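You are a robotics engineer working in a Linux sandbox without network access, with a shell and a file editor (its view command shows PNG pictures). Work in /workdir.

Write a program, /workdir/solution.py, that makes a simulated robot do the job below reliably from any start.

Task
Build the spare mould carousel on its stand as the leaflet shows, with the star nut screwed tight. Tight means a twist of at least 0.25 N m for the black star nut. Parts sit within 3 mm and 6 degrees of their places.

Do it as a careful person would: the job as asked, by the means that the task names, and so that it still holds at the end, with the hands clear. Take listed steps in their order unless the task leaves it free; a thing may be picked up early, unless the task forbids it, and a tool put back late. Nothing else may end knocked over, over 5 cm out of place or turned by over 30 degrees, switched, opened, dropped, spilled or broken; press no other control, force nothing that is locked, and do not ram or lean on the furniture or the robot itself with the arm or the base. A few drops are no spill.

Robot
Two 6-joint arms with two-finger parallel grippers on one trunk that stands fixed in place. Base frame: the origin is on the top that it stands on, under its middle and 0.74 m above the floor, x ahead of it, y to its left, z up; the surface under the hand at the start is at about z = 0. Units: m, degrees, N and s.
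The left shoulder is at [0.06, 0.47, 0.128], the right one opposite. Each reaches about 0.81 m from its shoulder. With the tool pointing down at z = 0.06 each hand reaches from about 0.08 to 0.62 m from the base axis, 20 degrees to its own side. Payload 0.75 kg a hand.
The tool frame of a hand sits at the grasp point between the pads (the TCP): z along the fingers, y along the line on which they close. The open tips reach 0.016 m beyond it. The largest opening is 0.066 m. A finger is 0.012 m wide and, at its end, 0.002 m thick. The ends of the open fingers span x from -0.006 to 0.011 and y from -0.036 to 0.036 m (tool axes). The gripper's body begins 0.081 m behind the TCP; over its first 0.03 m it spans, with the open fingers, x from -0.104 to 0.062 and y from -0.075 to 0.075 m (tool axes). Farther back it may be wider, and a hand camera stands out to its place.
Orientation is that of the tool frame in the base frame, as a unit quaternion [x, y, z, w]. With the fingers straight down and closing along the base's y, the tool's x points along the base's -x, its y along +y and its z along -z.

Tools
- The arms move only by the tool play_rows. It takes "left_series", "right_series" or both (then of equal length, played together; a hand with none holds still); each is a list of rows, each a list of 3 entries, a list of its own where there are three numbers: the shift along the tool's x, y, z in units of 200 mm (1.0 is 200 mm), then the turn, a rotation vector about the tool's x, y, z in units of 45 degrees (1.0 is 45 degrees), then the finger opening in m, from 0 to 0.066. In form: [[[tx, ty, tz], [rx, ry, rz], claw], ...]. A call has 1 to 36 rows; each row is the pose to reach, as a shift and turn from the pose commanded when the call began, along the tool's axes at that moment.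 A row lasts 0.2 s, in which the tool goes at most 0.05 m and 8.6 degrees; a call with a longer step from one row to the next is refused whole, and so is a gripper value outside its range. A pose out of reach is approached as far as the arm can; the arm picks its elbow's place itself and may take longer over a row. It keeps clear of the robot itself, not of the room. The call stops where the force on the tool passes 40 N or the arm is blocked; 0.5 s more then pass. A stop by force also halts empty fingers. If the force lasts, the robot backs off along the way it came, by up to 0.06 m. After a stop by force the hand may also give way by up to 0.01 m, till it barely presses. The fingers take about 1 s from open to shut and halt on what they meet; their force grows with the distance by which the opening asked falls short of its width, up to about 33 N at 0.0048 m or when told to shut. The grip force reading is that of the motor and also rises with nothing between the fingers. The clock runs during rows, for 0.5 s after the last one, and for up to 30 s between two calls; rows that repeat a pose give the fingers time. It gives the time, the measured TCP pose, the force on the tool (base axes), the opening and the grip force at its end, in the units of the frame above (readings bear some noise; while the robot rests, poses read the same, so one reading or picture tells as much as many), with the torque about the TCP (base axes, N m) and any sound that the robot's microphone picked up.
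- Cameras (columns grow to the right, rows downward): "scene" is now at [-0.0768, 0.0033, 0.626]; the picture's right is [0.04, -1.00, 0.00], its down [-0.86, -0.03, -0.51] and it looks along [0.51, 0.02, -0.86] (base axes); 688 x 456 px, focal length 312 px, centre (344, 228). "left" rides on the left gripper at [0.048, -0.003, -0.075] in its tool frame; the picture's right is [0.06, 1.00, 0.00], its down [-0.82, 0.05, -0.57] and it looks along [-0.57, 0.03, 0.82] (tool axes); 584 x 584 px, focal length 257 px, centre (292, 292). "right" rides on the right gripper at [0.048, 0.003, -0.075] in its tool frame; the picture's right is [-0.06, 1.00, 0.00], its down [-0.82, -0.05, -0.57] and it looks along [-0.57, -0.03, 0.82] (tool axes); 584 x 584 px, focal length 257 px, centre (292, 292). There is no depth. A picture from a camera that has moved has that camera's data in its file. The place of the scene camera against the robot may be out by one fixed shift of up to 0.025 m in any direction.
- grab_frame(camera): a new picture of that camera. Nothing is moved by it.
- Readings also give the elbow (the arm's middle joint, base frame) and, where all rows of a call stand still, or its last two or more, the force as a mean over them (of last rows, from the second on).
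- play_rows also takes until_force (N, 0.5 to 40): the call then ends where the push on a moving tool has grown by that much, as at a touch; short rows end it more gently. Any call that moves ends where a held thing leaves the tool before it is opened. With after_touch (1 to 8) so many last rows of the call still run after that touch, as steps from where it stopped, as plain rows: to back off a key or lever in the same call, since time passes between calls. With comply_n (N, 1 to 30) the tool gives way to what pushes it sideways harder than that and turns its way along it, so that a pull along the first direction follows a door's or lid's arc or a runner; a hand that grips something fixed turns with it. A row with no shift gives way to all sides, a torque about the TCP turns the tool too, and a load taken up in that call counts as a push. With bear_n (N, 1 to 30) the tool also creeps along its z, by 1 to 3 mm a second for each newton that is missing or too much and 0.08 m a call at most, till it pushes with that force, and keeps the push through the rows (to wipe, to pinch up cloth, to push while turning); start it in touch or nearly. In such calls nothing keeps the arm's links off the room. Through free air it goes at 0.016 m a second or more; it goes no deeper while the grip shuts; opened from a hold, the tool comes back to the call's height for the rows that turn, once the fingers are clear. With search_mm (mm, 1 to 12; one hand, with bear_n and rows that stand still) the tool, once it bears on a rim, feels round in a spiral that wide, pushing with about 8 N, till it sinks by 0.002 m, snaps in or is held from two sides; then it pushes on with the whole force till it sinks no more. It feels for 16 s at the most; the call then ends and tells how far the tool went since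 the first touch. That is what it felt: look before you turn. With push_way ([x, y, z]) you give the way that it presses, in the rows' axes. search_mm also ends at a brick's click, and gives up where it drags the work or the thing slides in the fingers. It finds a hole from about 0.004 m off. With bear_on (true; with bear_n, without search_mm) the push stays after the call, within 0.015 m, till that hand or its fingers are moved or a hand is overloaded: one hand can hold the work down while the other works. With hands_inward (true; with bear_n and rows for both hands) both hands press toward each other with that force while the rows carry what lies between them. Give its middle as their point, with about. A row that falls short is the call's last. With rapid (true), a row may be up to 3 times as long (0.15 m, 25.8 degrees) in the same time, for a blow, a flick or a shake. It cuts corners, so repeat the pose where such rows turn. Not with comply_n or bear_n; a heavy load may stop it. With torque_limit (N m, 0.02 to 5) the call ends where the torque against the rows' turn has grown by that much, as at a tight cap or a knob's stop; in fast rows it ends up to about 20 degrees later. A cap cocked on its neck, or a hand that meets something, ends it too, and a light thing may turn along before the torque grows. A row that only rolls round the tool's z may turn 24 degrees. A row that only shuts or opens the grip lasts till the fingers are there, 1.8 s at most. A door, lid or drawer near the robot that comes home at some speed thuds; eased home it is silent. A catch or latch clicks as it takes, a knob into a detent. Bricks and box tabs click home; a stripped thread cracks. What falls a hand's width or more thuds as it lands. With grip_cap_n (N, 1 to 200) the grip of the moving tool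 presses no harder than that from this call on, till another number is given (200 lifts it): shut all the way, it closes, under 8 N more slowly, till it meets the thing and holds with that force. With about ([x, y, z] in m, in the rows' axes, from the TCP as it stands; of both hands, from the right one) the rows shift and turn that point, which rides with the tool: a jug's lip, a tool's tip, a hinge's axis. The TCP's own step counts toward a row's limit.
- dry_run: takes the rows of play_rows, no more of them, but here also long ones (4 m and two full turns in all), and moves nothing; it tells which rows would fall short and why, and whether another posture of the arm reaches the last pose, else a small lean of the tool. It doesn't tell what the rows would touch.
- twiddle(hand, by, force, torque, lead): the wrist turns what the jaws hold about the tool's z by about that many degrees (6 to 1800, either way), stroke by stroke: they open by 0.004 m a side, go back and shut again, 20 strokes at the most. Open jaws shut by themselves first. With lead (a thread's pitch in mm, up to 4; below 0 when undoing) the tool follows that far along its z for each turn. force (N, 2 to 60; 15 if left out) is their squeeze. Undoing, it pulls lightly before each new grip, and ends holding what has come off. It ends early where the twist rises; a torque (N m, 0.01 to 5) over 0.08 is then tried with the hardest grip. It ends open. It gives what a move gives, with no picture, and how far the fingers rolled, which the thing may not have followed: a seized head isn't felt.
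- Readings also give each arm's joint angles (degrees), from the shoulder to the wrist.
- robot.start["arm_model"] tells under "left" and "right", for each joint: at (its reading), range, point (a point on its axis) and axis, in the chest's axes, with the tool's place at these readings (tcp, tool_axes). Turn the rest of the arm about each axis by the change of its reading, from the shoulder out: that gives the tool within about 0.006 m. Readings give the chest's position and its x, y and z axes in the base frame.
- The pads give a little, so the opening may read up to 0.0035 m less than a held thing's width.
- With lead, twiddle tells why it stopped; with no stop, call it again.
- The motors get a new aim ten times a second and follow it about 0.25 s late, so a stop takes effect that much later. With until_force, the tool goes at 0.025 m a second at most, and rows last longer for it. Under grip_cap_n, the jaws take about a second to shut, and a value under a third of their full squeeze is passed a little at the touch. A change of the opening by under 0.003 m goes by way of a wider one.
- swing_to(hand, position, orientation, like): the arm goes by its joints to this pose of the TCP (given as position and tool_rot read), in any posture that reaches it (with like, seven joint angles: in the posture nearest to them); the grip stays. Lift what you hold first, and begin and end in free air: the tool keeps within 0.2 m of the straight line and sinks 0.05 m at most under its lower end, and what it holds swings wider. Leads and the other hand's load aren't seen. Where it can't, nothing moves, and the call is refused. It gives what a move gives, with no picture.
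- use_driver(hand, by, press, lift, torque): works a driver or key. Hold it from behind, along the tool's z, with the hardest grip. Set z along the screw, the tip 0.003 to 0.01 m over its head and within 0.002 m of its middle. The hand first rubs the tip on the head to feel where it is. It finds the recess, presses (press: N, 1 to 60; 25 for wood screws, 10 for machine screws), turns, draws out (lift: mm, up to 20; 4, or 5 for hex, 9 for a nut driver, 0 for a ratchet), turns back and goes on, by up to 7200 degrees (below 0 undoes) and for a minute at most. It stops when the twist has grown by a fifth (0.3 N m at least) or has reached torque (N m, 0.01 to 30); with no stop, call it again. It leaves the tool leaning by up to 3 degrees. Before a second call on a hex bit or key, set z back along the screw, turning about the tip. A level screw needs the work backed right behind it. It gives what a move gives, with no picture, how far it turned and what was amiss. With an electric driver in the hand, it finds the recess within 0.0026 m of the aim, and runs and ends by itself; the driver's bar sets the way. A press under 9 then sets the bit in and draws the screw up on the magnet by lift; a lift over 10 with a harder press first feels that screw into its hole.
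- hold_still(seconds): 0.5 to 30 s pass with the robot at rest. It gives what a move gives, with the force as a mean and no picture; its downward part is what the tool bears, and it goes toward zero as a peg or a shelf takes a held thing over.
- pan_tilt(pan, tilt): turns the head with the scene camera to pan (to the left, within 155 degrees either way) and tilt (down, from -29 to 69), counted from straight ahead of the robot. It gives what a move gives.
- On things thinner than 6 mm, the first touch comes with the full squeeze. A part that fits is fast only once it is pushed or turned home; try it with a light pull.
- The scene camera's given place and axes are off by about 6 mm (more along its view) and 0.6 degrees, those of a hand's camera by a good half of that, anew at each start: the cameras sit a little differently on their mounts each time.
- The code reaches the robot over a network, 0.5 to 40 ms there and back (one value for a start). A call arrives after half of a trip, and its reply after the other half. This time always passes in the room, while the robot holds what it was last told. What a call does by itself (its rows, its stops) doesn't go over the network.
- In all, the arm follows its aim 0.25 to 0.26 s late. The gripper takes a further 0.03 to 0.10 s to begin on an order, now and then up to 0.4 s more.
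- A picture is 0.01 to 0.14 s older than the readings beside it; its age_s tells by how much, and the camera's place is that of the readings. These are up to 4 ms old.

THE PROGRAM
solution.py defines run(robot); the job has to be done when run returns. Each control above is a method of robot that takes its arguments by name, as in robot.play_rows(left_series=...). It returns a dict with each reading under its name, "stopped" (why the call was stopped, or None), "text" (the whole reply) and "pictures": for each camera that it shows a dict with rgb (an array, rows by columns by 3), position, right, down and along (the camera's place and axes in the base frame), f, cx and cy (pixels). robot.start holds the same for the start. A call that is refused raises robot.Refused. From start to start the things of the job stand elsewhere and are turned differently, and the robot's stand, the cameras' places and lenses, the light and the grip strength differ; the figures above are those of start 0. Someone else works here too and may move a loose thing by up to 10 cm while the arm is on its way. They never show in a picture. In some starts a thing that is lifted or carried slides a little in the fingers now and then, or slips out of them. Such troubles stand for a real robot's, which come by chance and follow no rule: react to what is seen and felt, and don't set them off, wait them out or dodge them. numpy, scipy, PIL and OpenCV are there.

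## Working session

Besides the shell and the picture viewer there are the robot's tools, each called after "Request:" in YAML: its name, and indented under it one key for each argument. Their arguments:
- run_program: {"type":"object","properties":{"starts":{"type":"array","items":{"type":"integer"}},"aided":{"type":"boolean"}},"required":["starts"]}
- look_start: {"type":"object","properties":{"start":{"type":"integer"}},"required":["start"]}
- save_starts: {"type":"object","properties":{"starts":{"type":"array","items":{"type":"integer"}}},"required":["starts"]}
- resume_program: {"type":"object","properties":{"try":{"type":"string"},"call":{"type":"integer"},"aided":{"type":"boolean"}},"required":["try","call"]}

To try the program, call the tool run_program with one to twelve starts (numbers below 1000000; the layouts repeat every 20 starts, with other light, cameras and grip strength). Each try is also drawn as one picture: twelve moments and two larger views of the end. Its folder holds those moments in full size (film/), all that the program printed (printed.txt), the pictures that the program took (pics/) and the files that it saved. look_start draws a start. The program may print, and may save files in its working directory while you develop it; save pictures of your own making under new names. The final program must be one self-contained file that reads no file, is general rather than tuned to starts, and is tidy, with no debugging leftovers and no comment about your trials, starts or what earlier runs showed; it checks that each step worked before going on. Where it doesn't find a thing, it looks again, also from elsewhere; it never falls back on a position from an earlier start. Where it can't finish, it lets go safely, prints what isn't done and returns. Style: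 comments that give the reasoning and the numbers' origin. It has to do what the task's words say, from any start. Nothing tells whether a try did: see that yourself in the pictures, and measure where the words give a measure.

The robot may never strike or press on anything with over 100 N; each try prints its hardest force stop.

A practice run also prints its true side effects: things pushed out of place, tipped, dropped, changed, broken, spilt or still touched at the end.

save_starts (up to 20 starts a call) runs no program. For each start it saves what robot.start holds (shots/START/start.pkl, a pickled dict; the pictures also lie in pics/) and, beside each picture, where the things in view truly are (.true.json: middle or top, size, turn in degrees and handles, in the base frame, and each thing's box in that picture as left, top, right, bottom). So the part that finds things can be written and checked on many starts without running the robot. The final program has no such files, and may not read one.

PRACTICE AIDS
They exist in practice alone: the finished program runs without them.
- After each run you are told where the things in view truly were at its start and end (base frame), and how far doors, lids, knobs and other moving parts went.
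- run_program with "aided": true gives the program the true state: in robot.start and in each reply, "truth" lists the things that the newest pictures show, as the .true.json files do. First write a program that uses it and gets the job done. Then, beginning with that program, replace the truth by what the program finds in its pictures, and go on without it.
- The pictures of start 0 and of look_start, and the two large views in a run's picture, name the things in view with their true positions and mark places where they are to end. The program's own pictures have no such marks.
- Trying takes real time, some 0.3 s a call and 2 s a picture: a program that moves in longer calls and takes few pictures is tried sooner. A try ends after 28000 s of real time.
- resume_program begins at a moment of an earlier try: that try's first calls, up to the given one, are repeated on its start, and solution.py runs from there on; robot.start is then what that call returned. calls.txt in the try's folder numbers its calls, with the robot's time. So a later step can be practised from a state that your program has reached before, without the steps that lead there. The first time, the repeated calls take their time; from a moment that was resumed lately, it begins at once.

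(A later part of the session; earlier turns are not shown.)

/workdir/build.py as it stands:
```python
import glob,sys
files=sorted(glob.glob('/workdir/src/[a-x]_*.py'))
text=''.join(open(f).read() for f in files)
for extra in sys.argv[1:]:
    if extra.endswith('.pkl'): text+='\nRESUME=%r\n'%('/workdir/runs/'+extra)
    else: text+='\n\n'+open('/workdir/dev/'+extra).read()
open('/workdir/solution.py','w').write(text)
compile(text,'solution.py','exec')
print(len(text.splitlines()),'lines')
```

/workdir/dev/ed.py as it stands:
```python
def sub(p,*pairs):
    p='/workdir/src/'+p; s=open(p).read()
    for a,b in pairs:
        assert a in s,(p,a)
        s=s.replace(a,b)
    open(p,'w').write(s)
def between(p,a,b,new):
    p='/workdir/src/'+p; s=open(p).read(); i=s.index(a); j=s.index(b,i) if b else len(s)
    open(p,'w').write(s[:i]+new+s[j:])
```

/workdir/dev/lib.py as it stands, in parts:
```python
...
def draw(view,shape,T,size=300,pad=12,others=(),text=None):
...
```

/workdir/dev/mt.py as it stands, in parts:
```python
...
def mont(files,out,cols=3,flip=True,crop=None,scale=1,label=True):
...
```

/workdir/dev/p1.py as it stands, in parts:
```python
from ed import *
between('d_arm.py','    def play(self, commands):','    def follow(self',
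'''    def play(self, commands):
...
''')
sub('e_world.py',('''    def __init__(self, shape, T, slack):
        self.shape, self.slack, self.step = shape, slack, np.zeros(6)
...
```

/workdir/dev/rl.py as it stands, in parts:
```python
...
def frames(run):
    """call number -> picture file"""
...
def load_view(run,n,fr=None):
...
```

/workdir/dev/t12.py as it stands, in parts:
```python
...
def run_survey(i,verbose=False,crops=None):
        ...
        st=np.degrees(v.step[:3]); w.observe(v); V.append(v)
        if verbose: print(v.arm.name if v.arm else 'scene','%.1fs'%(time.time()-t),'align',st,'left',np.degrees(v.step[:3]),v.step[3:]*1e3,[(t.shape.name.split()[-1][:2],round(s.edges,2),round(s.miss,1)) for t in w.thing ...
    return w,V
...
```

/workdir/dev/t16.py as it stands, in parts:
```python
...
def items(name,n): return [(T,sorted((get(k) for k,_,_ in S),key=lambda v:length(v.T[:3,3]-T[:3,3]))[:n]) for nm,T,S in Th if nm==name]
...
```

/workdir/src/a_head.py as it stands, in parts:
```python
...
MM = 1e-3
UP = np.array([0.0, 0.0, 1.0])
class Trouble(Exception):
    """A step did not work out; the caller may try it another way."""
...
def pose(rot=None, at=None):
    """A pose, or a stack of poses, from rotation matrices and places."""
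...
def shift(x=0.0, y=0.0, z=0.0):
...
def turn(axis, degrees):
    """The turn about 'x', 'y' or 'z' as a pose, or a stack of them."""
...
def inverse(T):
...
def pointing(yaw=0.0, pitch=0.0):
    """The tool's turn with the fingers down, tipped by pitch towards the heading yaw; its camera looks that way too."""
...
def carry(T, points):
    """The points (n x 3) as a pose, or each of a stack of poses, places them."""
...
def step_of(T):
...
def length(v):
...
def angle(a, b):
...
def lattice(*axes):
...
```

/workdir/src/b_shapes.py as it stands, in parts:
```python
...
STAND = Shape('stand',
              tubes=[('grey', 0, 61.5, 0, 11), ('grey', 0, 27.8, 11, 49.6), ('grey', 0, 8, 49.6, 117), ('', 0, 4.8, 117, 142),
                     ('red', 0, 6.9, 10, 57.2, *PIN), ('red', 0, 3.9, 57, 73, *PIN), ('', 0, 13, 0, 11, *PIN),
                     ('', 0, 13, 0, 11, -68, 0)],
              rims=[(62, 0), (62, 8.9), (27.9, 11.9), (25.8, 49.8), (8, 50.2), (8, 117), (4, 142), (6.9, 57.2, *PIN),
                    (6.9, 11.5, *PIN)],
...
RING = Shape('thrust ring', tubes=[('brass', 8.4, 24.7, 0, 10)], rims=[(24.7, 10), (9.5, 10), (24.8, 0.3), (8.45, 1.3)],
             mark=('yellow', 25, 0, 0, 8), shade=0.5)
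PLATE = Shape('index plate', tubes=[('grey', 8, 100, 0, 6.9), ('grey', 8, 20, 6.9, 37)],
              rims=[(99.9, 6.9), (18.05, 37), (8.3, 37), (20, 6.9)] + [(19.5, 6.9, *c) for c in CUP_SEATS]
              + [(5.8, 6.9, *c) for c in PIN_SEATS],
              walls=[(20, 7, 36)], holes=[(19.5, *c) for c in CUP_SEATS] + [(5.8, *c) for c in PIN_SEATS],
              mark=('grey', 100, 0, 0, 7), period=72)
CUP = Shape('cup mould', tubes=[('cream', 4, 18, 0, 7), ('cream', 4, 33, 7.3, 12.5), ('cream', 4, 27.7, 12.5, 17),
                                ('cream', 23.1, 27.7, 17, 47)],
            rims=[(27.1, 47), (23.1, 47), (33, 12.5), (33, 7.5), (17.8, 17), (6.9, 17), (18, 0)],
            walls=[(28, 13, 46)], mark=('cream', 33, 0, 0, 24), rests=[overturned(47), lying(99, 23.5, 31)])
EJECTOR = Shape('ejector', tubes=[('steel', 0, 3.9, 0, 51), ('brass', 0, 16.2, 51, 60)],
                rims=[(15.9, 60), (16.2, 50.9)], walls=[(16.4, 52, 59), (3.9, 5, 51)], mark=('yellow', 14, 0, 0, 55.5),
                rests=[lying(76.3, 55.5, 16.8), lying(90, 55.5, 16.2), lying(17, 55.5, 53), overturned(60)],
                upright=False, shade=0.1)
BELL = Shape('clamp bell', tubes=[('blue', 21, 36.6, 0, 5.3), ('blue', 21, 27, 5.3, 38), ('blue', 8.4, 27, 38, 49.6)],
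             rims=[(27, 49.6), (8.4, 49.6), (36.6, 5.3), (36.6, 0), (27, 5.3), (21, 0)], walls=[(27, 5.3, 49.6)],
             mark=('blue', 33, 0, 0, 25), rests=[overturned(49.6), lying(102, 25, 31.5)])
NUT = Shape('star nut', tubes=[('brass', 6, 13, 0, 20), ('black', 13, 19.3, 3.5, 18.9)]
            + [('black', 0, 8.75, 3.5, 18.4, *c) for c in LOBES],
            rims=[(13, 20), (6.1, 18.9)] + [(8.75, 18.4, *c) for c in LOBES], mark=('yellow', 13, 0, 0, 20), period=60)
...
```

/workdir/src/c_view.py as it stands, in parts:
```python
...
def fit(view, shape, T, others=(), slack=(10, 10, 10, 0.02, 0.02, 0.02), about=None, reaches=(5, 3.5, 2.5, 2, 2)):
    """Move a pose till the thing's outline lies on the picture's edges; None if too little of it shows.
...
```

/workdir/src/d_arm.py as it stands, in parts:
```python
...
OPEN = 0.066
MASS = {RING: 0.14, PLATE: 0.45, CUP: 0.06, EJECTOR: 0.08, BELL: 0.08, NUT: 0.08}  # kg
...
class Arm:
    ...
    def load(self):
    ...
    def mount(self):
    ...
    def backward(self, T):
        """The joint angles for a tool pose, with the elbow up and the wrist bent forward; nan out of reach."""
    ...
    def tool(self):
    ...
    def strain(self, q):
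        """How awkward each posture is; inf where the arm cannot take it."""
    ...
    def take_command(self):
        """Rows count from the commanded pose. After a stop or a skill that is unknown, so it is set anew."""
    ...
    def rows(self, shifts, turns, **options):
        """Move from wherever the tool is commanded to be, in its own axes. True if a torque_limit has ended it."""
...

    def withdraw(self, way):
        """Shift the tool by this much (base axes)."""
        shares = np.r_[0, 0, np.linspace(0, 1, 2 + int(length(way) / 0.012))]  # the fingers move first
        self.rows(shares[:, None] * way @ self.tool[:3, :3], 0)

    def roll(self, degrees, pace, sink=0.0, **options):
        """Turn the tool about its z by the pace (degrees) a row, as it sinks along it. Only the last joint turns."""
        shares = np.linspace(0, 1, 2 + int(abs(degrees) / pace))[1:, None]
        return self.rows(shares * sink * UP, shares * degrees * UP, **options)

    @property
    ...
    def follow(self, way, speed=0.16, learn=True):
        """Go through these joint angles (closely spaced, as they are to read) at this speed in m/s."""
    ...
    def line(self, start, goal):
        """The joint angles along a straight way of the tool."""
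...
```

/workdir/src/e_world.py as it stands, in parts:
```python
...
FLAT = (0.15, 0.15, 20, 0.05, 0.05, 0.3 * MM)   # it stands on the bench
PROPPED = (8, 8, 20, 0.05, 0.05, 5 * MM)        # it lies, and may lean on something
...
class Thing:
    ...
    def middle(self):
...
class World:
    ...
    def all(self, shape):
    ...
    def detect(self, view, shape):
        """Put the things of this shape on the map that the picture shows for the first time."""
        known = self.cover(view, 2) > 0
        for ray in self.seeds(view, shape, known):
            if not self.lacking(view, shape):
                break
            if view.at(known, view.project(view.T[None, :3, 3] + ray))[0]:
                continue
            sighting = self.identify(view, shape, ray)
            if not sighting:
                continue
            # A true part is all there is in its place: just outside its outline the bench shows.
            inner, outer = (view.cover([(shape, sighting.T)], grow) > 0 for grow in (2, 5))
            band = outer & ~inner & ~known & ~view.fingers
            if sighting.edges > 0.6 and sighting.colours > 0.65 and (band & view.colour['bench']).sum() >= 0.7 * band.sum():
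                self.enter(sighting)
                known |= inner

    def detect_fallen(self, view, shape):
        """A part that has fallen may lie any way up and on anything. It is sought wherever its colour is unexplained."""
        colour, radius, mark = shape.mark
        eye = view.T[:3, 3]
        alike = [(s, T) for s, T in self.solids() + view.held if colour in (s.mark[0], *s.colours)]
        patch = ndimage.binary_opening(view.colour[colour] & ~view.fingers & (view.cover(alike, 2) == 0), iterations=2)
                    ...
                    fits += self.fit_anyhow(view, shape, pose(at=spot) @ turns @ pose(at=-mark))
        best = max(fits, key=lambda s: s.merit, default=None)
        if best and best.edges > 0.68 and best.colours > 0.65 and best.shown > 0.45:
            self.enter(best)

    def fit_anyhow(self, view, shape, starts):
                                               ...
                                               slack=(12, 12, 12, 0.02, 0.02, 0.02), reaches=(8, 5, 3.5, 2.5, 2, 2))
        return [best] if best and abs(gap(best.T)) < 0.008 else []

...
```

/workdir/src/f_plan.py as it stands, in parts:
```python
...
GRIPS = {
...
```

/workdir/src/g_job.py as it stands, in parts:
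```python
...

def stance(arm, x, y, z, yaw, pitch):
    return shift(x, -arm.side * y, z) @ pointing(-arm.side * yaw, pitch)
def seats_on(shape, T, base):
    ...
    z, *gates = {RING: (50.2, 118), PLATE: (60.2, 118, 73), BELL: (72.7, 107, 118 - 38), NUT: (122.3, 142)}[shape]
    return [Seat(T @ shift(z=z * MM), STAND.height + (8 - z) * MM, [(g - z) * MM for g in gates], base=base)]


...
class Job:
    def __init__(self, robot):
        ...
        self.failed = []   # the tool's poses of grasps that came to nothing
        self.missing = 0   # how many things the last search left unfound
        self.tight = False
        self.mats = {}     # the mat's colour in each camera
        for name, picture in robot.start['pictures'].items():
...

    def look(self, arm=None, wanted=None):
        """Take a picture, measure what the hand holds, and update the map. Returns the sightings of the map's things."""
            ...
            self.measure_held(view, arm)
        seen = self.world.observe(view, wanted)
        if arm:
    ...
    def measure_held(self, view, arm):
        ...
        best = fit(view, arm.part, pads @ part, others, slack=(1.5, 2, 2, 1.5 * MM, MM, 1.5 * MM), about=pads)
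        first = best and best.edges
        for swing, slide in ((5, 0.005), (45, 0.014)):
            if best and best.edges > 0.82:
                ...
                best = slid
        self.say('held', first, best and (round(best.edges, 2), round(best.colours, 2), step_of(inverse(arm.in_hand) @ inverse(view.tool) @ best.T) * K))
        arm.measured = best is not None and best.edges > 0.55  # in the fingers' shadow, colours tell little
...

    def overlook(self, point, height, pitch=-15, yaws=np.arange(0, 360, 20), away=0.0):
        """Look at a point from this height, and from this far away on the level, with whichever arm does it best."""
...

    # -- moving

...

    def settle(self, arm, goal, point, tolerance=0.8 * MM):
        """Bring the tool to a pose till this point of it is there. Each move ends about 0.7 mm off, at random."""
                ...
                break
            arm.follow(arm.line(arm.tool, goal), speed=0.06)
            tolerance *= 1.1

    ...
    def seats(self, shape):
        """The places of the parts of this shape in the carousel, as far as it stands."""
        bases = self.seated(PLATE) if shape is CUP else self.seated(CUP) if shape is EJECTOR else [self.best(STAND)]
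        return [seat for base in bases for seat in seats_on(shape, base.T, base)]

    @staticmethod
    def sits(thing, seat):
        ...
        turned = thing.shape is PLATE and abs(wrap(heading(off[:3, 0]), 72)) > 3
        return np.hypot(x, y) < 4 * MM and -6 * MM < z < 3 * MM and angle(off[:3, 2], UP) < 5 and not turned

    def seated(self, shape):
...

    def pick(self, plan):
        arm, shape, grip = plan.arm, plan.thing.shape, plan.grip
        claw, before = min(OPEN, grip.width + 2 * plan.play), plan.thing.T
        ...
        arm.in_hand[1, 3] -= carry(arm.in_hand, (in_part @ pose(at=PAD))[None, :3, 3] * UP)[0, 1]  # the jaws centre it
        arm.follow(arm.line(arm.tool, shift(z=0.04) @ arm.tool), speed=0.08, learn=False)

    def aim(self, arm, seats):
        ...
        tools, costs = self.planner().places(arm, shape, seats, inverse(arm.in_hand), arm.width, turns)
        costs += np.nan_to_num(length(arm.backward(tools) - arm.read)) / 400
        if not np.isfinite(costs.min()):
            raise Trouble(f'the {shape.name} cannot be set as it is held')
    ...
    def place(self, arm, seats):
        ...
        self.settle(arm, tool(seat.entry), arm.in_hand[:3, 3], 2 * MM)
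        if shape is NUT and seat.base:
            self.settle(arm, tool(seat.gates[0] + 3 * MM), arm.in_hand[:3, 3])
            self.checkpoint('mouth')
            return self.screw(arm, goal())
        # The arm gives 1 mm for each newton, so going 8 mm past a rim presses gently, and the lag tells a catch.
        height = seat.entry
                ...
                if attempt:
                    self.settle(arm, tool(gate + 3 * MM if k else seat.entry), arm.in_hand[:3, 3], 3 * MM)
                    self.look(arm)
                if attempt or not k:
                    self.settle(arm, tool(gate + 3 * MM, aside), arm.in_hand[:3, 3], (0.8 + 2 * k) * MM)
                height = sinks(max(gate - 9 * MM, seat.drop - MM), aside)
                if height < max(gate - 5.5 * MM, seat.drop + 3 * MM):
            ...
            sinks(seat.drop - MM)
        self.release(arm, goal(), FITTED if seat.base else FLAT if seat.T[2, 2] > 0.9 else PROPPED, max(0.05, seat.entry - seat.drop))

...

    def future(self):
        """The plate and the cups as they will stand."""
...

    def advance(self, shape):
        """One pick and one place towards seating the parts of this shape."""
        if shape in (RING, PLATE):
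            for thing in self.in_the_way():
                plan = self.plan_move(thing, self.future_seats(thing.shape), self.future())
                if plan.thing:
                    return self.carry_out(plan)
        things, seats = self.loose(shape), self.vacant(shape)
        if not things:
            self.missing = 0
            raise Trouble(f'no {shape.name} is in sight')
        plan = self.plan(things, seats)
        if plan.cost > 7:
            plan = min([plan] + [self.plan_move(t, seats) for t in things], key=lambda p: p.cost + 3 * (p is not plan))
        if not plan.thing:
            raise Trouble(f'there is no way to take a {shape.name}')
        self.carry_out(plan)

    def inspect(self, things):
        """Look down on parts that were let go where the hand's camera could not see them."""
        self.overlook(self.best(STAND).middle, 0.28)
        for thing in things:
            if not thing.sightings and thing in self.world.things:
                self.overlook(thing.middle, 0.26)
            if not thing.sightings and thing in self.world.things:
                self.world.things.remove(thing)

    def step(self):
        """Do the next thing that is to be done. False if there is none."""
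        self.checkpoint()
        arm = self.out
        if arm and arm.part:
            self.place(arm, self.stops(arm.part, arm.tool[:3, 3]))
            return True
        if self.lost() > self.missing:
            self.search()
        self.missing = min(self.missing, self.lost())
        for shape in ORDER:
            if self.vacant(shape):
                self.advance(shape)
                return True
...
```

```bash
cd /workdir/dev; cat > p2.py <<'EOF'
from ed import *
sub('e_world.py',("alike = [(s, T) for s, T in self.solids() + view.held if colour in (s.mark[0], *s.colours)]",
 "covered = [t for t in self.things if t.fixed and t.shape is RING]\n        alike = [(s, T) for s, T in self.solids(covered) + view.held if colour in (s.mark[0], *s.colours)]"),
 ("abs(gap(best.T)) < 0.008","abs(gap(best.T)) < 0.01"))
sub('d_arm.py',('''    def withdraw(self, way):
        """Shift the tool by this much (base axes)."""
        shares = np.r_[0, 0, np.linspace(0, 1, 2 + int(length(way) / 0.012))]  # the fingers move first
        self.rows(shares[:, None] * way @ self.tool[:3, :3], 0)
''','''    def rise(self, height):
        """Lift the tool straight up. With its command unknown it may be in touch, so that is not set anew here."""
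        if self.command is None:
            shares = np.r_[0, 0, np.linspace(0, 1, 2 + int(height / 0.012))]  # the fingers move first
            self.rows(shares[:, None] * height * UP @ self.tool[:3, :3], 0)
        else:
            self.follow(self.line(self.tool, shift(z=height) @ self.tool), speed=0.08, learn=not self.part)
'''))
sub('g_job.py',
('''def stance(arm''','''# The nut sinks 1.5 mm a turn. It runs with under 0.08 N m till it meets the bell; then the twist grows by 0.013 N m a
# degree. It is pulled to nearly twice the 0.25 N m asked for, since the torque is reckoned from the motors.
THREAD, SNUG, TIGHT = 1.5 * MM, 0.2, 0.48
ROLL = 165  # how far the last joint is turned either way; its stop is at about 175 degrees


def stance(arm'''),
('''    return [Seat(T @ shift(z=z * MM), STAND.height + (8 - z) * MM, [(g - z) * MM for g in gates], base=base)]
''','''    drop = 6 * MM if shape is NUT else 0.0  # the nut meets the thread 10 mm over its seat, so this presses it on lightly
    return [Seat(T @ shift(z=z * MM), STAND.height + (8 - z) * MM, [(g - z) * MM for g in gates], drop, base)]
'''),
('''        self.missing = 0   # how many things the last search left unfound
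''','''        self.missing = 0   # how many things the last search left unfound
        self.in_vain = 0   # how many searches in a row have found nothing
'''),
('''    def look(self, arm=None, wanted=None):''','''    def look(self, arm=None, wanted=None, thorough=False):'''),
('seen = self.world.observe(view, wanted)','seen = self.world.observe(view, wanted, thorough)'),
('''        first = best and best.edges
''',''),
("self.say('held', first, best","self.say('held', best"),
)
between('g_job.py','    def overlook(','    # -- moving','''    def overlook(self, point, height, away=0.0, thorough=False):
        """Look at a point from this height, and from about this far away on the level, with the arm that does it best."""
        yaws, aways = lattice(np.arange(0, 360, 20), [0, 0.08, 0.16]).T
        # The camera looks 35 degrees off the fingers. 15 degrees off them, the point shows just clear of their tips.
        pitches = np.degrees(np.arctan2(aways, height - point[2])) - 15
        tools = pose(at=point * [1, 1, 0] + height * UP) @ turn('z', yaws) @ shift(-aways) @ pointing(0, pitches)
        tools = tools @ inverse(pose(at=self.arms[0].mount[:3, 3]))
        costs = np.where(self.planner().room(tools, OPEN) < 1, np.inf, 15 * abs(aways - away))
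        costs = np.array([costs + arm.strain(arm.backward(tools)) + 0.3 * (arm is not self.out) for arm in self.arms])
        if np.isfinite(costs.min()):
            k, j = np.unravel_index(costs.argmin(), costs.shape)
            self.arms[k].claw = OPEN
            self.travel(self.arms[k], tools[j])
            self.look(self.arms[k], thorough=thorough)

    def confirm(self):
        """Look down on all that is on the map but not for sure, and strike off what is not there."""
        for thing in list(self.world.things):
            if thing in self.world.things and not thing.sure:
                self.overlook(thing.middle, 0.26)
            if thing in self.world.things and not thing.sure:
                self.say('STRUCK OFF', thing.shape.name, thing.middle)
                self.world.things.remove(thing)

    def lost(self):
        return [shape for shape, count in World.KIT.items() for _ in range(count - len(self.world.all(shape)))]

    def search(self):
        """Look for what is not on the map: round the hand, in the carousel, from the head, then all over the bench."""
        self.say('SEARCH', [s.name for s in self.lost()])
        before, away = len(self.lost()), 0.16 * (self.in_vain % 2)  # a second search looks from the side

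        def look_at(point):
            if self.lost():
                self.overlook(point * [1, 1, 0], 0.28, away, thorough=True)
                self.confirm()

        if self.out:
            look_at(self.out.tool[:3, 3])
        if self.lost() and self.best(STAND):
            for shape in set(self.lost()) & set(ORDER):
                for seat in self.vacant(shape):
                    self.world.add(shape, seat.T, FITTED)  # a part that slips over its seat may well fall into it
            self.overlook(self.best(STAND).middle, 0.28)
            self.world.things = [t for t in self.world.things if t.sightings]
            look_at(self.best(STAND).middle)
        if self.lost():
            self.park()
            self.look()
            self.confirm()
        for point in lattice([0.15, 0.33, 0.5], [0, -0.2, 0.2, -0.4, 0.4], [0]):
            look_at(point)
        self.in_vain = self.in_vain + 1 if len(self.lost()) >= before else 0
        self.missing = len(self.lost())

''')
sub('g_job.py',('''    def settle(self, arm, goal, point, tolerance=0.8 * MM):''','''    def settle(self, arm, goal, point, tolerance, free=True):'''),
('''            arm.follow(arm.line(arm.tool, goal), speed=0.06)
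            tolerance''','''            arm.follow(arm.line(arm.tool, goal), speed=0.06, learn=free)
            tolerance'''),
('''        return np.hypot(x, y) < 4 * MM and -6 * MM < z < 3 * MM and angle(off[:3, 2], UP) < 5 and not turned
''','''        most = 15 * MM if thing.shape is NUT else 3 * MM  # the nut counts once it is on the thread
        return thing.fixed and np.hypot(x, y) < 0.02 or (np.hypot(x, y) < 4 * MM and -6 * MM < z < most
                                                         and angle(off[:3, 2], UP) < 5 and not turned)
'''),
('''        bases = self.seated(PLATE) if shape is CUP else self.seated(CUP) if shape is EJECTOR else [self.best(STAND)]
        return [seat for base in bases for seat in seats_on(shape, base.T, base)]
''','''        bases = self.seated(PLATE) if shape is CUP else self.seated(CUP) if shape is EJECTOR else [self.best(STAND)]
        return [seat for base in bases if base for seat in seats_on(shape, base.T, base)]
'''),
('''    def pick(self, plan):
        arm, shape, grip''','''    def grasp(self, plan):
        """Go to a part, look at it from near by and shut the fingers on it. It leaves the map for the hand."""
        arm, shape, grip'''),
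('''        arm.follow(arm.line(arm.tool, shift(z=0.04) @ arm.tool), speed=0.08, learn=False)
''',''),
('''        costs += np.nan_to_num(length(arm.backward(tools) - arm.read)) / 400
''','''        q = np.nan_to_num(arm.backward(tools))
        costs += length(q - arm.read) / 400
        if shape is NUT and seats[0].base:  # the wrist needs room for a long first turn
            costs += abs(arm.side * q[..., 5] + 0.9 * ROLL) / 40
'''),
('''        if shape is NUT and seat.base:
            self.settle(arm, tool(seat.gates[0] + 3 * MM), arm.in_hand[:3, 3])
            self.checkpoint('mouth')
            return self.screw(arm, goal())
''',''),
('''                    self.settle(arm, tool(gate + 3 * MM if k else seat.entry), arm.in_hand[:3, 3], 3 * MM)
                    self.look(arm)
                if attempt or not k:
                    self.settle(arm, tool(gate + 3 * MM, aside), arm.in_hand[:3, 3], (0.8 + 2 * k) * MM)
''','''                    self.settle(arm, tool(gate + 3 * MM if k else seat.entry), arm.in_hand[:3, 3], 3 * MM, free=not k)
                    self.look(arm)
                tolerance = (0.8, 1.3 if shape is BELL else 2.8)[k] * MM  # by then the post leads the plate
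                self.settle(arm, tool(gate + 3 * MM, aside), arm.in_hand[:3, 3], tolerance, free=not k)
'''))
between('g_job.py','        self.release(arm, goal(), FITTED if','    def future(self)','''        T = goal()
        if shape is NUT and seat.base:
            self.catch_thread(arm)
            T = arm.tool @ arm.in_hand
        thing = self.release(arm, T, FITTED if seat.base else FLAT if seat.T[2, 2] > 0.9 else PROPPED)
        arm.rise(max(0.05, seat.entry - seat.drop))
        seen = self.look(arm)
        self.say('placed', thing in seen, step_of(inverse(T) @ thing.T) * K)

    def release(self, arm, T, slack):
        thing, arm.part = self.world.add(arm.part, T, slack), None
        arm.grip(min(OPEN, arm.width + 8 * MM))
        return thing

    def catch_thread(self, arm):
        """Turn the nut as it is pressed on. If it binds so soon, it is cocked and has to come off again."""
        start = arm.rolled
        if arm.roll(ROLL - start, 15, torque_limit=SNUG):
            arm.roll(-ROLL - arm.rolled, 15)
            raise Trouble('the star nut is cocked on the thread')

    def tighten(self):
        """Take the nut anew, now on the post's axis, screw it down stroke by stroke and pull it tight."""
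        nut, seat, grip = self.seated(NUT)[0], self.seats(NUT)[0], GRIPS[NUT][0]
        ways = [(arm, *self.picks(arm, nut, grip, PLAYS[0])) for arm in self.arms]
        arm, tools, costs = min(ways, key=lambda way: way[2].min() + (way[0] is not self.out))
        if not np.isfinite(costs.min()):
            raise Trouble('there is no way to take the star nut')
        self.grasp(Plan(costs.min(), nut, arm, grip, tools[costs.argmin()], PLAYS[0]))

        def regrip():
            """The wrist goes back by whole lobes of the nut, so that the pads land in its hollows again."""
            arm.grip(OPEN)
            arm.roll(-NUT.period * ((arm.rolled + ROLL) // NUT.period), 22)
            arm.grip(0)

        def height():
            return (arm.tool @ arm.in_hand)[2, 3] - seat.T[2, 3]

        try:
            for _ in range(12):  # it takes 7 strokes from the top of the thread
                regrip()
                stroke = ROLL - arm.rolled
                snug = arm.roll(stroke, 15, THREAD * stroke / 360, torque_limit=SNUG)
                self.say('stroke', stroke, snug, height() * 1e3, arm.opening)
                if snug or height() < -4 * MM:
                    break
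            if snug and height() < 4 * MM:
                regrip()  # this also takes the last stroke's twist off the wrist, so that the limit counts from 0
                before = arm.rolled
                self.tight = arm.roll(70, 2, torque_limit=TIGHT)
                self.say('tight', self.tight, arm.rolled - before, height() * 1e3)
        finally:
            if arm.part:
                self.release(arm, arm.tool @ arm.in_hand, FITTED)
        arm.rise(0.05)
        self.look(arm)
        self.confirm()
        self.say('nut', [(t.T[:3, 3] - seat.T[:3, 3]) * 1e3 for t in self.seated(NUT)])
        self.tight = self.tight and any(t.T[2, 3] - seat.T[2, 3] < 3 * MM for t in self.seated(NUT))
        if not self.tight:
            raise Trouble('the star nut has not come down tight on the bell')

    def carry_out(self, plan):
        self.say('PLAN', plan.thing.shape.name, plan.thing.middle, plan.arm.name, 'tilt', plan.grip.tilt, 'cost', plan.cost, 'final' if plan.seats[0].base else plan.seats[0].T[:3, 3])
        self.failed.append(plan.tool)
        self.grasp(plan)
        plan.arm.rise(0.04)
        self.place(plan.arm, plan.seats)
        self.failed.pop()

''')
between('g_job.py','    def advance(self',None,'''    def advance(self, shape):
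        """One pick and one place towards seating the parts of this shape."""
        if shape in (RING, PLATE):
            for thing in self.in_the_way():
                plan = self.plan_move(thing, self.future_seats(thing.shape), self.future())
                if plan.thing:
                    return self.carry_out(plan)
        things, seats = self.loose(shape), self.vacant(shape)
        things = [t for t in things if t.middle[2] > 0.06] or things  # one that lies on the carousel may block a seat
        plan = self.plan(things, seats)
        if plan.cost > 7:
            plan = min([plan] + [self.plan_move(t, seats) for t in things], key=lambda p: p.cost + 3 * (p is not plan))
        if not plan.thing:
            for thing in things:  # a closer look may show more room round them
                self.overlook(thing.middle, 0.22, 0.08 * (len(self.failed) % 3))
            self.failed.append(pose())
            raise Trouble(f'there is no way to take the {shape.name}')
        self.carry_out(plan)

    def step(self):
        """Do the next thing that is to be done."""
        self.checkpoint()
        if self.out and self.out.part:  # something went wrong on its way, so it is laid down and taken anew
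            return self.place(self.out, self.stops(self.out.part, self.out.tool[:3, 3]))
        self.confirm()
        for lower, upper in ((RING, PLATE), (PLATE, CUP), (CUP, BELL), (BELL, NUT)):
            for thing in self.seated(lower):
                thing.fixed = bool(self.seated(upper))
        shape = next((s for s in ORDER if self.vacant(s)), None)
        self.missing = min(self.missing, len(self.lost()))
        if len(self.lost()) > self.missing or not self.best(STAND) or shape and not self.loose(shape):
            self.search()
        elif shape:
            self.advance(shape)
        elif not self.tight:
            self.tighten()

    def recover(self):
        """After a stop the hand may be in touch with something, and its command is unknown."""
        arm = self.out
        if arm and arm.command is None:
            if not arm.part:
                arm.claw = min(OPEN, arm.opening + 8 * MM)
            arm.rise(0.04)
            arm.take_command()

    def undone(self):
        counts = [(World.KIT[shape] - sum(t.sure for t in self.seated(shape)), shape.name) for shape in ORDER]
        return [f'{count} x {name} not set' for count, name in counts if count > 0] + ['the star nut is not tight'] * (not self.tight)

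    def build(self):
        self.survey()
        self.work()

    def work(self):
        """Go on while there is hope: 15 steps without one more part in its seat, or 2 searches in vain, end it."""
        record = idle = 0
        while self.undone() and idle < 15 and self.in_vain < 2:
            try:
                self.recover()
                self.step()
            except (Trouble, self.robot.Refused) as trouble:
                self.say('TROUBLE', trouble)
                print(f'Trying again: {trouble}.')
            count = sum(len(self.seated(shape)) for shape in ORDER)
            record, idle = max(record, count), 0 if count > record else idle + 1
        self.leave()
        print('Not done: ' + '; '.join(self.undone()) + '.' if self.undone() else 'The carousel is built and its nut is tight.')

    def leave(self):
        """Take the hand clear. A part that it still holds is lowered till it touches, and let go there."""
        arm = self.out
        try:
            if arm and arm.part:
                down = np.linspace(0, arm.tool[2, 3], 36)[1:, None] * -UP @ arm.tool[:3, :3]
                arm.part = None
                arm.rows(down, 0, until_force=15)
        except Trouble:
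            pass  # the touch ends the rows
        try:
            self.recover()
            self.park()
        except (Trouble, self.robot.Refused) as trouble:
            print(f'The arm is not parked: {trouble}.')


def run(robot):
    Job(robot).build()
''')
EOF
python3 p2.py; cd ..; python3 build.py dbg.py; grep -n "withdraw\|self.settle\|\.rise(" src/*.py
```

```text
2035 lines
src/g_job.py:356:        self.settle(arm, tool @ shift(z=-0.8 * HOVER), PAD, 1.5 * MM)
src/g_job.py:358:        self.settle(arm, tool, PAD, 1.2 * MM)
src/g_job.py:414:        self.settle(arm, tool(seat.entry), arm.in_hand[:3, 3], 2 * MM)
src/g_job.py:422:                    self.settle(arm, tool(gate + 3 * MM if k else seat.entry), arm.in_hand[:3, 3], 3 * MM, free=not k)
src/g_job.py:425:                self.settle(arm, tool(gate + 3 * MM, aside), arm.in_hand[:3, 3], tolerance, free=not k)
src/g_job.py:439:        arm.rise(max(0.05, seat.entry - seat.drop))
src/g_job.py:489:        arm.rise(0.05)
src/g_job.py:501:        plan.arm.rise(0.04)
src/g_job.py:571:            arm.rise(0.04)
```

```bash
cd /workdir/dev; cat > p3.py <<'EOF'
from ed import *
sub('d_arm.py',('''    def roll(self, degrees, pace, sink=0.0, **options):
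        """Turn the tool about its z by the pace (degrees) a row, as it sinks along it. Only the last joint turns."""
        shares = np.linspace(0, 1, 2 + int(abs(degrees) / pace))[1:, None]
        return self.rows(shares * sink * UP, shares * degrees * UP, **options)
''','''    def roll(self, degrees, pace, **options):
        """Turn the tool about its z, by the pace (degrees) in each row. Only the last joint moves."""
        return self.rows(0, np.linspace(0, degrees, 2 + int(abs(degrees) / pace))[1:, None] * UP, **options)
'''))
sub('g_job.py',('''        def regrip():
            """The wrist goes back by whole lobes of the nut, so that the pads land in its hollows again."""
            arm.grip(OPEN)
''','''        def regrip(turned):
            """The hand follows the nut down. The wrist goes back by whole lobes, so the pads land in hollows again."""
            arm.claw = OPEN
            arm.rows(np.tile(THREAD * turned / 360 * UP, (3, 1)), 0)
'''),
('''        try:
            for _ in range(12):  # it takes 7 strokes from the top of the thread
                regrip()
                stroke = ROLL - arm.rolled
                snug = arm.roll(stroke, 15, THREAD * stroke / 360, torque_limit=SNUG)
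''','''        try:
            stroke = 0
            for _ in range(12):  # it takes 7 strokes from the top of the thread
                regrip(stroke)
                stroke = ROLL - arm.rolled
                snug = arm.roll(stroke, 15, torque_limit=SNUG)
'''),
("regrip()  # this also","regrip(0)  # this also"),
('''                self.overlook(thing.middle, 0.22, 0.08 * (len(self.failed) % 3))
            self.failed.append(pose())
''','''                self.overlook(thing.middle, 0.22, 0.08 * (self.idle % 3))
'''),
('''        self.in_vain = 0 ''','''        self.idle = 0      # how many steps have been taken since the carousel last grew
        self.in_vain = 0 '''),
('''        record = idle = 0
        while self.undone() and idle < 15''','''        record = 0
        while self.undone() and self.idle < 15'''),
("record, idle = max(record, count), 0 if count > record else idle + 1","record, self.idle = max(record, count), 0 if count > record else self.idle + 1"),
('''        except Trouble:
            pass  # the touch ends the rows''','''        except (Trouble, self.robot.Refused):
            pass  # the touch ends the rows'''))
EOF
python3 p3.py
cat > t30.py <<'EOF'
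# false confirmations of ejectors in empty cups, and true ones
from rl import *
import sys
for run in ['011_start0','012_start20','012_start21','012_start22','013_start20']:
    try: fr=frames(run)
    except Exception as e: print(run,e); continue
    res={True:[],False:[]}
    for n in fr:
        f=f'/workdir/runs/{run}/v{n:03d}.pkl'
        if not os.path.exists(f): continue
        d=pickle.load(open(f,'rb'))
        cups=[T for s,T,k in d['things'] if s=='cup mould' and k and T[2,3]>.05]
        if not cups or d['tool'] is None or not d['truth']: continue
        v=load_view(run,n,fr); w=World([])
        for s,T,k in v.things:
            if not(s is EJECTOR and T[2,2]>.99): w.add(s,T,FITTED)
        for T in cups:
            t=w.add(EJECTOR,T@shift(z=-.034),FITTED); s=w.track(v,t); w.things.remove(t)
            there=any('ejector' in x['name'] and length(np.array(x['centre'])-t.middle)<.012 for x in d['truth'])
            mapped=any(s_ is EJECTOR and length(T_[:3,3]-t.T[:3,3])<.01 for s_,T_,k in v.things)
            if s: res[there or mapped].append((n,round(s.edges,2),round(s.colours,2),round(s.shown,2),s.good))
    print(run,'there',len(res[True]),'not good',[r for r in res[True] if not r[-1]])
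    print('   empty',len(res[False]),'max colours',sorted(res[False],key=lambda r:-r[2])[:5])
EOF
time python3 t30.py 2>&1 | sed 's/np.float64//g; s/np.True_/T/g; s/np.False_/F/g' | cut -c1-900
```

```text
011_start0 there 1 not good []
   empty 3 max colours [(120, (0.1), 0.0, (0.37), F), (169, (0.23), 0.0, (0.3), F), (169, (0.03), 0.0, (0.34), F)]
012_start20 there 12 not good []
   empty 9 max colours [(150, (0.12), 0.0, (0.39), F), (170, (0.68), 0.0, (0.26), False), (189, (0.32), 0.0, (0.31), F), (189, (0.09), 0.0, (0.37), F), (200, (0.55), 0.0, (0.27), False)]
012_start21 there 43 not good []
   empty 1 max colours [(144, (0.1), 0.0, (0.36), F)]
012_start22 there 24 not good []
   empty 4 max colours [(105, (0.1), 0.06, (0.34), F), (119, (0.38), 0.0, (0.38), F), (135, (0.24), 0.0, (0.45), F), (152, (0.3), 0.0, (0.44), F)]
013_start20 there 59 not good [(318, (0.28), 0.0, (0.54), F)]
   empty 2 max colours [(320, (0.0), 0.0, (1.0), F), (344, (0.48), 0.0, (0.31), False)]
real	0m41.186s
user	0m38.901s
sys	0m1.122s
```

```bash
cd /workdir/dev; cat > t31.py <<'EOF'
from rl import *
import sys,time
np.set_printoptions(precision=1)
for run,ns in [('012_start22',[297,299,303,306,317,323]),('013_start20',[400,402,406,412,420]),('012_start21',[15,18,20,22,130])]:
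    fr=frames(run)
    for n in sorted(fr):
        if not os.path.exists(f'/workdir/runs/{run}/v{n:03d}.pkl') or not any(abs(n-m)<2 for m in ns): continue
        v=load_view(run,n,fr)
        if not v.arm: continue
        out=[]
        def world(skip=None):
            w=World([])
            for j,(s,T,k) in enumerate(v.things):
                if j!=skip: w.add(s,T,FITTED).fixed=s in(STAND,RING) and T[2,3]>.04 or s is STAND
            return w
        done=set()
        for j,(s,T,k) in enumerate(v.things):
            if not k or s not in MASS or (s,T[2,3]>.03) in done or length(T[:3,3]-v.T[:3,3])>.36: continue
            done.add((s,T[2,3]>.03)); w=world(j); c=len(w.things); t=time.time(); w.detect_fallen(v,s)
            if len(w.things)>c:
                f=w.things[-1]; out.append('%s@%d: %.0fmm %.0fdeg e%.2f %.1fs'%(s.name,T[2,3]*1e3,length(f.middle-carry(T,s.middle[None])[0])*1e3,angle(f.T[:3,2],T[:3,2]),f.sightings[0].edges,time.time()-t))
            else: out.append('%s@%d: MISS %.1fs'%(s.name,T[2,3]*1e3,time.time()-t))
        for s in MASS:
            w=world(); c=len(w.things); t=time.time(); w.detect_fallen(v,s)
            if len(w.things)>c: out.append('EXTRA %s %s e%.2f c%.2f'%(s.name,(w.things[-1].middle*1e3),w.things[-1].sightings[0].edges,w.things[-1].sightings[0].colours))
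            if time.time()-t>4: out.append('slow %s %.0f'%(s.name,time.time()-t))
        print(run,n,' | '.join(out),flush=True)
EOF
time python3 t31.py 2>&1 | cut -c1-500
```

```text
012_start22 297 clamp bell@0: MISS 2.2s | star nut@0: 6mm 0deg e0.93 6.2s | index plate@59: MISS 0.6s | cup mould@59: 46mm 151deg e0.81 5.0s | ejector@25: 128mm 3deg e1.00 5.3s | EXTRA ejector [266.7  11.6  52.3] e1.00 c1.00 | slow star nut 4
012_start22 299 star nut@0: 1mm 0deg e0.93 5.2s | index plate@59: MISS 0.5s | cup mould@59: MISS 5.8s | ejector@25: MISS 5.0s | slow ejector 4 | slow star nut 5
012_start22 303 clamp bell@0: MISS 0.3s | index plate@59: 340mm 27deg e0.69 8.0s | cup mould@59: MISS 13.6s | EXTRA index plate [621.7 206.6  66.5] e0.69 c0.75 | slow index plate 9 | slow cup mould 10 | slow ejector 10 | slow star nut 13
012_start22 306 clamp bell@0: 1mm 0deg e0.91 0.7s | cup mould@60: MISS 7.7s | slow cup mould 4
012_start22 317 clamp bell@0: 1mm 0deg e0.82 4.4s | star nut@0: 6mm 0deg e0.98 7.3s | index plate@59: MISS 1.2s | cup mould@59: MISS 7.6s | ejector@25: MISS 6.6s | slow ejector 4 | slow star nut 6
012_start22 323 star nut@0: MISS 6.3s | index plate@59: MISS 0.9s | cup mould@59: MISS 7.6s | ejector@25: MISS 4.3s
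013_start20 402 cup mould@59: MISS 10.8s | ejector@25: MISS 4.6s
013_start20 406 cup mould@59: 344mm 13deg e0.74 12.5s | ejector@25: MISS 7.5s | clamp bell@71: 2mm 1deg e0.84 4.3s | slow index plate 6 | EXTRA cup mould [604.5  59.6  21.6] e0.74 c0.77 | slow cup mould 8 | EXTRA ejector [ 667.9 -108.5   33.1] e0.75 c0.74 | slow ejector 5 | EXTRA star nut [324.5  52.4 140.6] e0.96 c0.91 | slow star nut 6
013_start20 412 cup mould@59: 1mm 0deg e0.99 6.6s | clamp bell@71: 2mm 1deg e0.88 2.5s | EXTRA thrust ring [ 509.4 -107.4   12.8] e0.76 c1.00 | slow ejector 7 | slow star nut 7
013_start20 420 cup mould@59: MISS 10.0s | ejector@25: MISS 4.9s | clamp bell@72: MISS 2.1s | EXTRA star nut [323.8  50.9 147.6] e0.94 c0.85
012_start21 14 index plate@0: 0mm 0deg e1.00 1.0s
012_start21 17 cup mould@0: 2mm 0deg e0.93 2.9s | ejector@1: MISS 1.5s
012_start21 19 clamp bell@0: 0mm 0deg e0.97 0.9s | cup mould@0: 1mm 0deg e0.92 1.3s
012_start21 21 cup mould@0: 0mm 0deg e0.90 0.8s | ejector@3: MISS 0.6s
012_start21 130 cup mould@0: 1mm 0deg e0.89 6.5s | ejector@2: MISS 4.5s | slow cup mould 5
real	6m33.673s
user	6m10.976s
sys	0m22.653s
```

```bash
cd /workdir/dev; cat > p4.py <<'EOF'
from ed import *
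between('e_world.py','            sighting = self.identify(view, shape, ray)','    def detect_fallen','''            sighting = self.identify(view, shape, ray)
            if sighting and self.convincing(sighting, known):
                self.enter(sighting)
                known = self.cover(view, 2) > 0

    @staticmethod
    def convincing(sighting, known):
        """A true part is all there is in its place: just outside its outline the bench shows, or a known thing."""
        view = sighting.view
        inner, outer = (view.cover([(sighting.shape, sighting.T)], grow) > 0 for grow in (2, 5))
        band = outer & ~inner & ~known & ~view.fingers
        return (sighting.edges > 0.6 and sighting.colours > 0.65 and sighting.shown > 0.45
                and (band & view.colour['bench']).sum() >= 0.7 * band.sum() - 10)

''')
sub('e_world.py',('''        best = max(fits, key=lambda s: s.merit, default=None)
        if best and best.edges > 0.68 and best.colours > 0.65 and best.shown > 0.45:
            self.enter(best)
''','''        known = self.cover(view, 2) > 0
        best = max((s for s in fits if self.convincing(s, known)), key=lambda s: s.merit, default=None)
        if best:
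            self.enter(best)
'''))
EOF
python3 p4.py
cat > t32.py <<'EOF'
from rl import *
np.set_printoptions(precision=2)
ims=[]
for run,n in [('012_start21',17),('012_start21',21),('012_start21',130),('012_start22',323)]:
    v=load_view(run,n)
    for j,(s,T,k) in enumerate(v.things):
        if s is not EJECTOR or not k or length(T[:3,3]-v.T[:3,3])>.36: continue
        w=World([])
        for i,(s2,T2,_) in enumerate(v.things):
            if i!=j: w.add(s2,T2,FITTED)
        tr=fit(v,s,T,w.screens(v,s,T[:3,3])); print(run,n,'true',tr.edges,tr.colours,tr.middle)
        orig=w.fit_anyhow
        def spy(view,shape,starts):
            r=orig(view,shape,starts); m=carry(starts[0],shape.mark[2][None])[0]
            if length((m-tr.middle)[:2])<.05: print('    start',m,[(round(x.edges,2),round(x.colours,2),angle(x.T[:3,2],T[:3,2]).round(),(length(x.middle-tr.middle)*1e3).round()) for x in r])
            return r
        w.fit_anyhow=spy; w.detect_fallen(v,s); ims.append(draw(v,s,T))
mont(ims,'/workdir/view/a.png',4)
EOF
python3 t32.py 2>&1 | sed 's/np.float64//g'
```

```text
012_start21 17 true 0.7391304347826086 0.8571428571428572 [ 0.25 -0.1   0.01]
    start [ 0.26 -0.07  0.02] []
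    start [ 0.26 -0.08  0.04] [((0.64), 0.79, (6.0), (10.0))]
    start [ 0.26 -0.1   0.08] []
    start [ 0.27 -0.11  0.1 ] []
    start [ 0.27 -0.12  0.14] []
    start [ 0.24 -0.07  0.02] [((0.61), 0.66, (4.0), (5.0))]
    start [ 0.24 -0.09  0.04] [((0.51), 0.89, (24.0), (12.0))]
    start [ 0.25 -0.1   0.08] []
    start [ 0.26 -0.11  0.1 ] []
    start [ 0.26 -0.12  0.14] []
012_start21 17 true 0.7666666666666667 0.7987012987012987 [ 0.39 -0.03  0.01]
    start [ 0.39 -0.05  0.02] [((0.87), 0.84, (5.0), (3.0))]
    start [ 0.38 -0.07  0.04] [((0.65), 0.71, (20.0), (14.0))]
012_start21 17 true 0.819672131147541 0.9090909090909092 [ 0.32 -0.02  0.01]
    start [ 0.32 -0.05  0.02] [((0.84), 0.93, (3.0), (3.0))]
    start [ 0.31 -0.06  0.04] [((0.56), 0.81, (18.0), (12.0))]
012_start21 21 true 0.6326530612244898 0.717391304347826 [ 0.17 -0.29  0.01]
    start [ 0.17 -0.26  0.02] [((0.92), 1.0, (178.0), (51.0))]
    start [ 0.18 -0.27  0.04] []
    start [ 0.19 -0.28  0.07] []
    start [ 0.2  -0.28  0.1 ] []
    start [ 0.21 -0.29  0.14] []
012_start21 21 true 0.7402597402597403 0.6307692307692307 [ 0.3  -0.37  0.01]
    start [ 0.3  -0.39  0.02] [((0.75), 0.77, (2.0), (5.0))]
    start [ 0.3  -0.39  0.04] []
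    start [ 0.3  -0.38  0.08] []
    start [ 0.29 -0.37  0.1 ] []
    start [ 0.29 -0.37  0.14] []
012_start21 130 true 0.7796610169491526 0.8387096774193548 [ 0.17 -0.29 -0.  ]
    start [ 0.16 -0.27  0.02] []
    start [ 0.17 -0.26  0.04] []
    start [ 0.19 -0.25  0.08] []
012_start21 130 true 0.7794117647058824 0.8807692307692307 [ 0.3  -0.37  0.01]
    start [ 0.3  -0.4   0.02] [((0.79), 0.86, (1.0), (0.0))]
    start [ 0.3  -0.38  0.04] [((0.81), 0.93, (1.0), (8.0))]
    start [ 0.3  -0.35  0.08] [((0.38), 0.76, (35.0), (49.0))]
    start [ 0.29 -0.33  0.1 ] []
012_start21 130 true 0.967741935483871 0.8947368421052632 [ 0.42 -0.24  0.01]
    start [ 0.4  -0.22  0.02] []
    start [ 0.39 -0.22  0.04] []
012_start21 130 true 0.5844155844155844 0.8141025641025641 [ 0.36 -0.14  0.01]
    start [ 0.38 -0.15  0.02] [((0.7), 0.79, (7.0), (8.0))]
    start [ 0.36 -0.16  0.04] [((0.47), 0.66, (10.0), (18.0))]
    start [ 0.35 -0.17  0.08] []
    start [ 0.34 -0.17  0.11] []
    start [ 0.33 -0.18  0.14] []
012_start22 323 true 1.0 1.0 [0.34 0.11 0.05]
    start [0.34 0.11 0.08] [((0.19), 0.83, (71.0), (35.0))]
    start [0.34 0.12 0.1 ] [((0.43), 0.75, (84.0), (39.0))]
    start [0.34 0.14 0.14] [((0.34), 0.59, (32.0), (76.0))]
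```

```bash
cd /workdir; cat > dev/x3.py <<'EOF'
def EXPERIMENT(job):
    job.idle=job.in_vain=0
    for t in job.world.history: t.expected=True; t.fixed=t.shape is STAND
    job.work()
EOF
python3 build.py dbg.py x3.py 013_start20/s384mouth.pkl
```

```text
2049 lines
```

Request:
resume_program:
  try: "013_start20"
  call: 384
  aided: true

```text
start 20: the program ran to its end; ended at 1216 s after 107 calls; force stops 0; side effects: none; picture: runs/015_start20/film.png
truly, at the start (base frame, m): brass thrust ring middle [0.493, 0.387, 0.005], turned -124.0 degrees; index plate middle [0.172, 0.246, 0.019], turned 10.0 degrees; nylon cup mould middle [0.415, -0.02, 0.024], turned -173.0 degrees; brass ejector middle [0.109, 0.003, 0.011], turned 154.0 degrees; nylon cup mould middle [0.197, -0.148, 0.024], turned -14.0 degrees; brass ejector middle [0.582, -0.287, 0.011], turned -127.0 degrees; nylon cup mould middle [0.317, -0.121, 0.024], turned -174.0 degrees; brass ejector middle [0.112, -0.179, 0.011], turned -26.0 degrees; nylon cup mould middle [0.301, -0.214, 0.024], turned 164.0 degrees; brass ejector middle [0.489, -0.252, 0.011], turned -92.0 degrees; nylon cup mould middle [0.194, 0.016, 0.024], turned 98.0 degrees; brass ejector middle [0.15, -0.276, 0.011], turned 138.0 degrees; blue clamp bell middle [0.433, -0.167, 0.025], turned 120.0 degrees; black star nut middle [0.383, 0.156, 0.01], turned -58.0 degrees; carousel leaflet middle [0.615, 0.04, 0.133], turned -91.0 degrees; guide pillar middle [0.42, 0.455, 0.066], turned -90.0 degrees
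truly, at the end (base frame, m): index plate middle [0.32, 0.05, 0.078], turned -19.0 degrees; nylon cup mould middle [0.34, -0.012, 0.084], turned -138.0 degrees; brass ejector middle [0.266, 0.012, 0.057], turned 83.0 degrees; nylon cup mould middle [0.267, 0.012, 0.084], turned 22.0 degrees; brass ejector middle [0.34, -0.012, 0.057], turned 86.0 degrees; nylon cup mould middle [0.341, 0.113, 0.084], turned -118.0 degrees; brass ejector middle [0.268, 0.089, 0.057], turned 86.0 degrees; nylon cup mould middle [0.267, 0.089, 0.084], turned 147.0 degrees; brass ejector middle [0.342, 0.113, 0.057], turned 144.0 degrees; nylon cup mould middle [0.386, 0.05, 0.084], turned -83.0 degrees; brass ejector middle [0.386, 0.05, 0.057], turned 153.0 degrees; blue clamp bell middle [0.32, 0.05, 0.098], turned 114.0 degrees; black star nut middle [0.32, 0.05, 0.133], turned 33.0 degrees; guide pillar middle [0.42, 0.455, 0.066], turned -90.0 degrees; guide pillar middle [0.42, 0.505, 0.066], turned -90.0 degrees; brass guide bush middle [0.337, 0.47, 0.013], turned -90.0 degrees
The carousel is built and its nut is tight.
```

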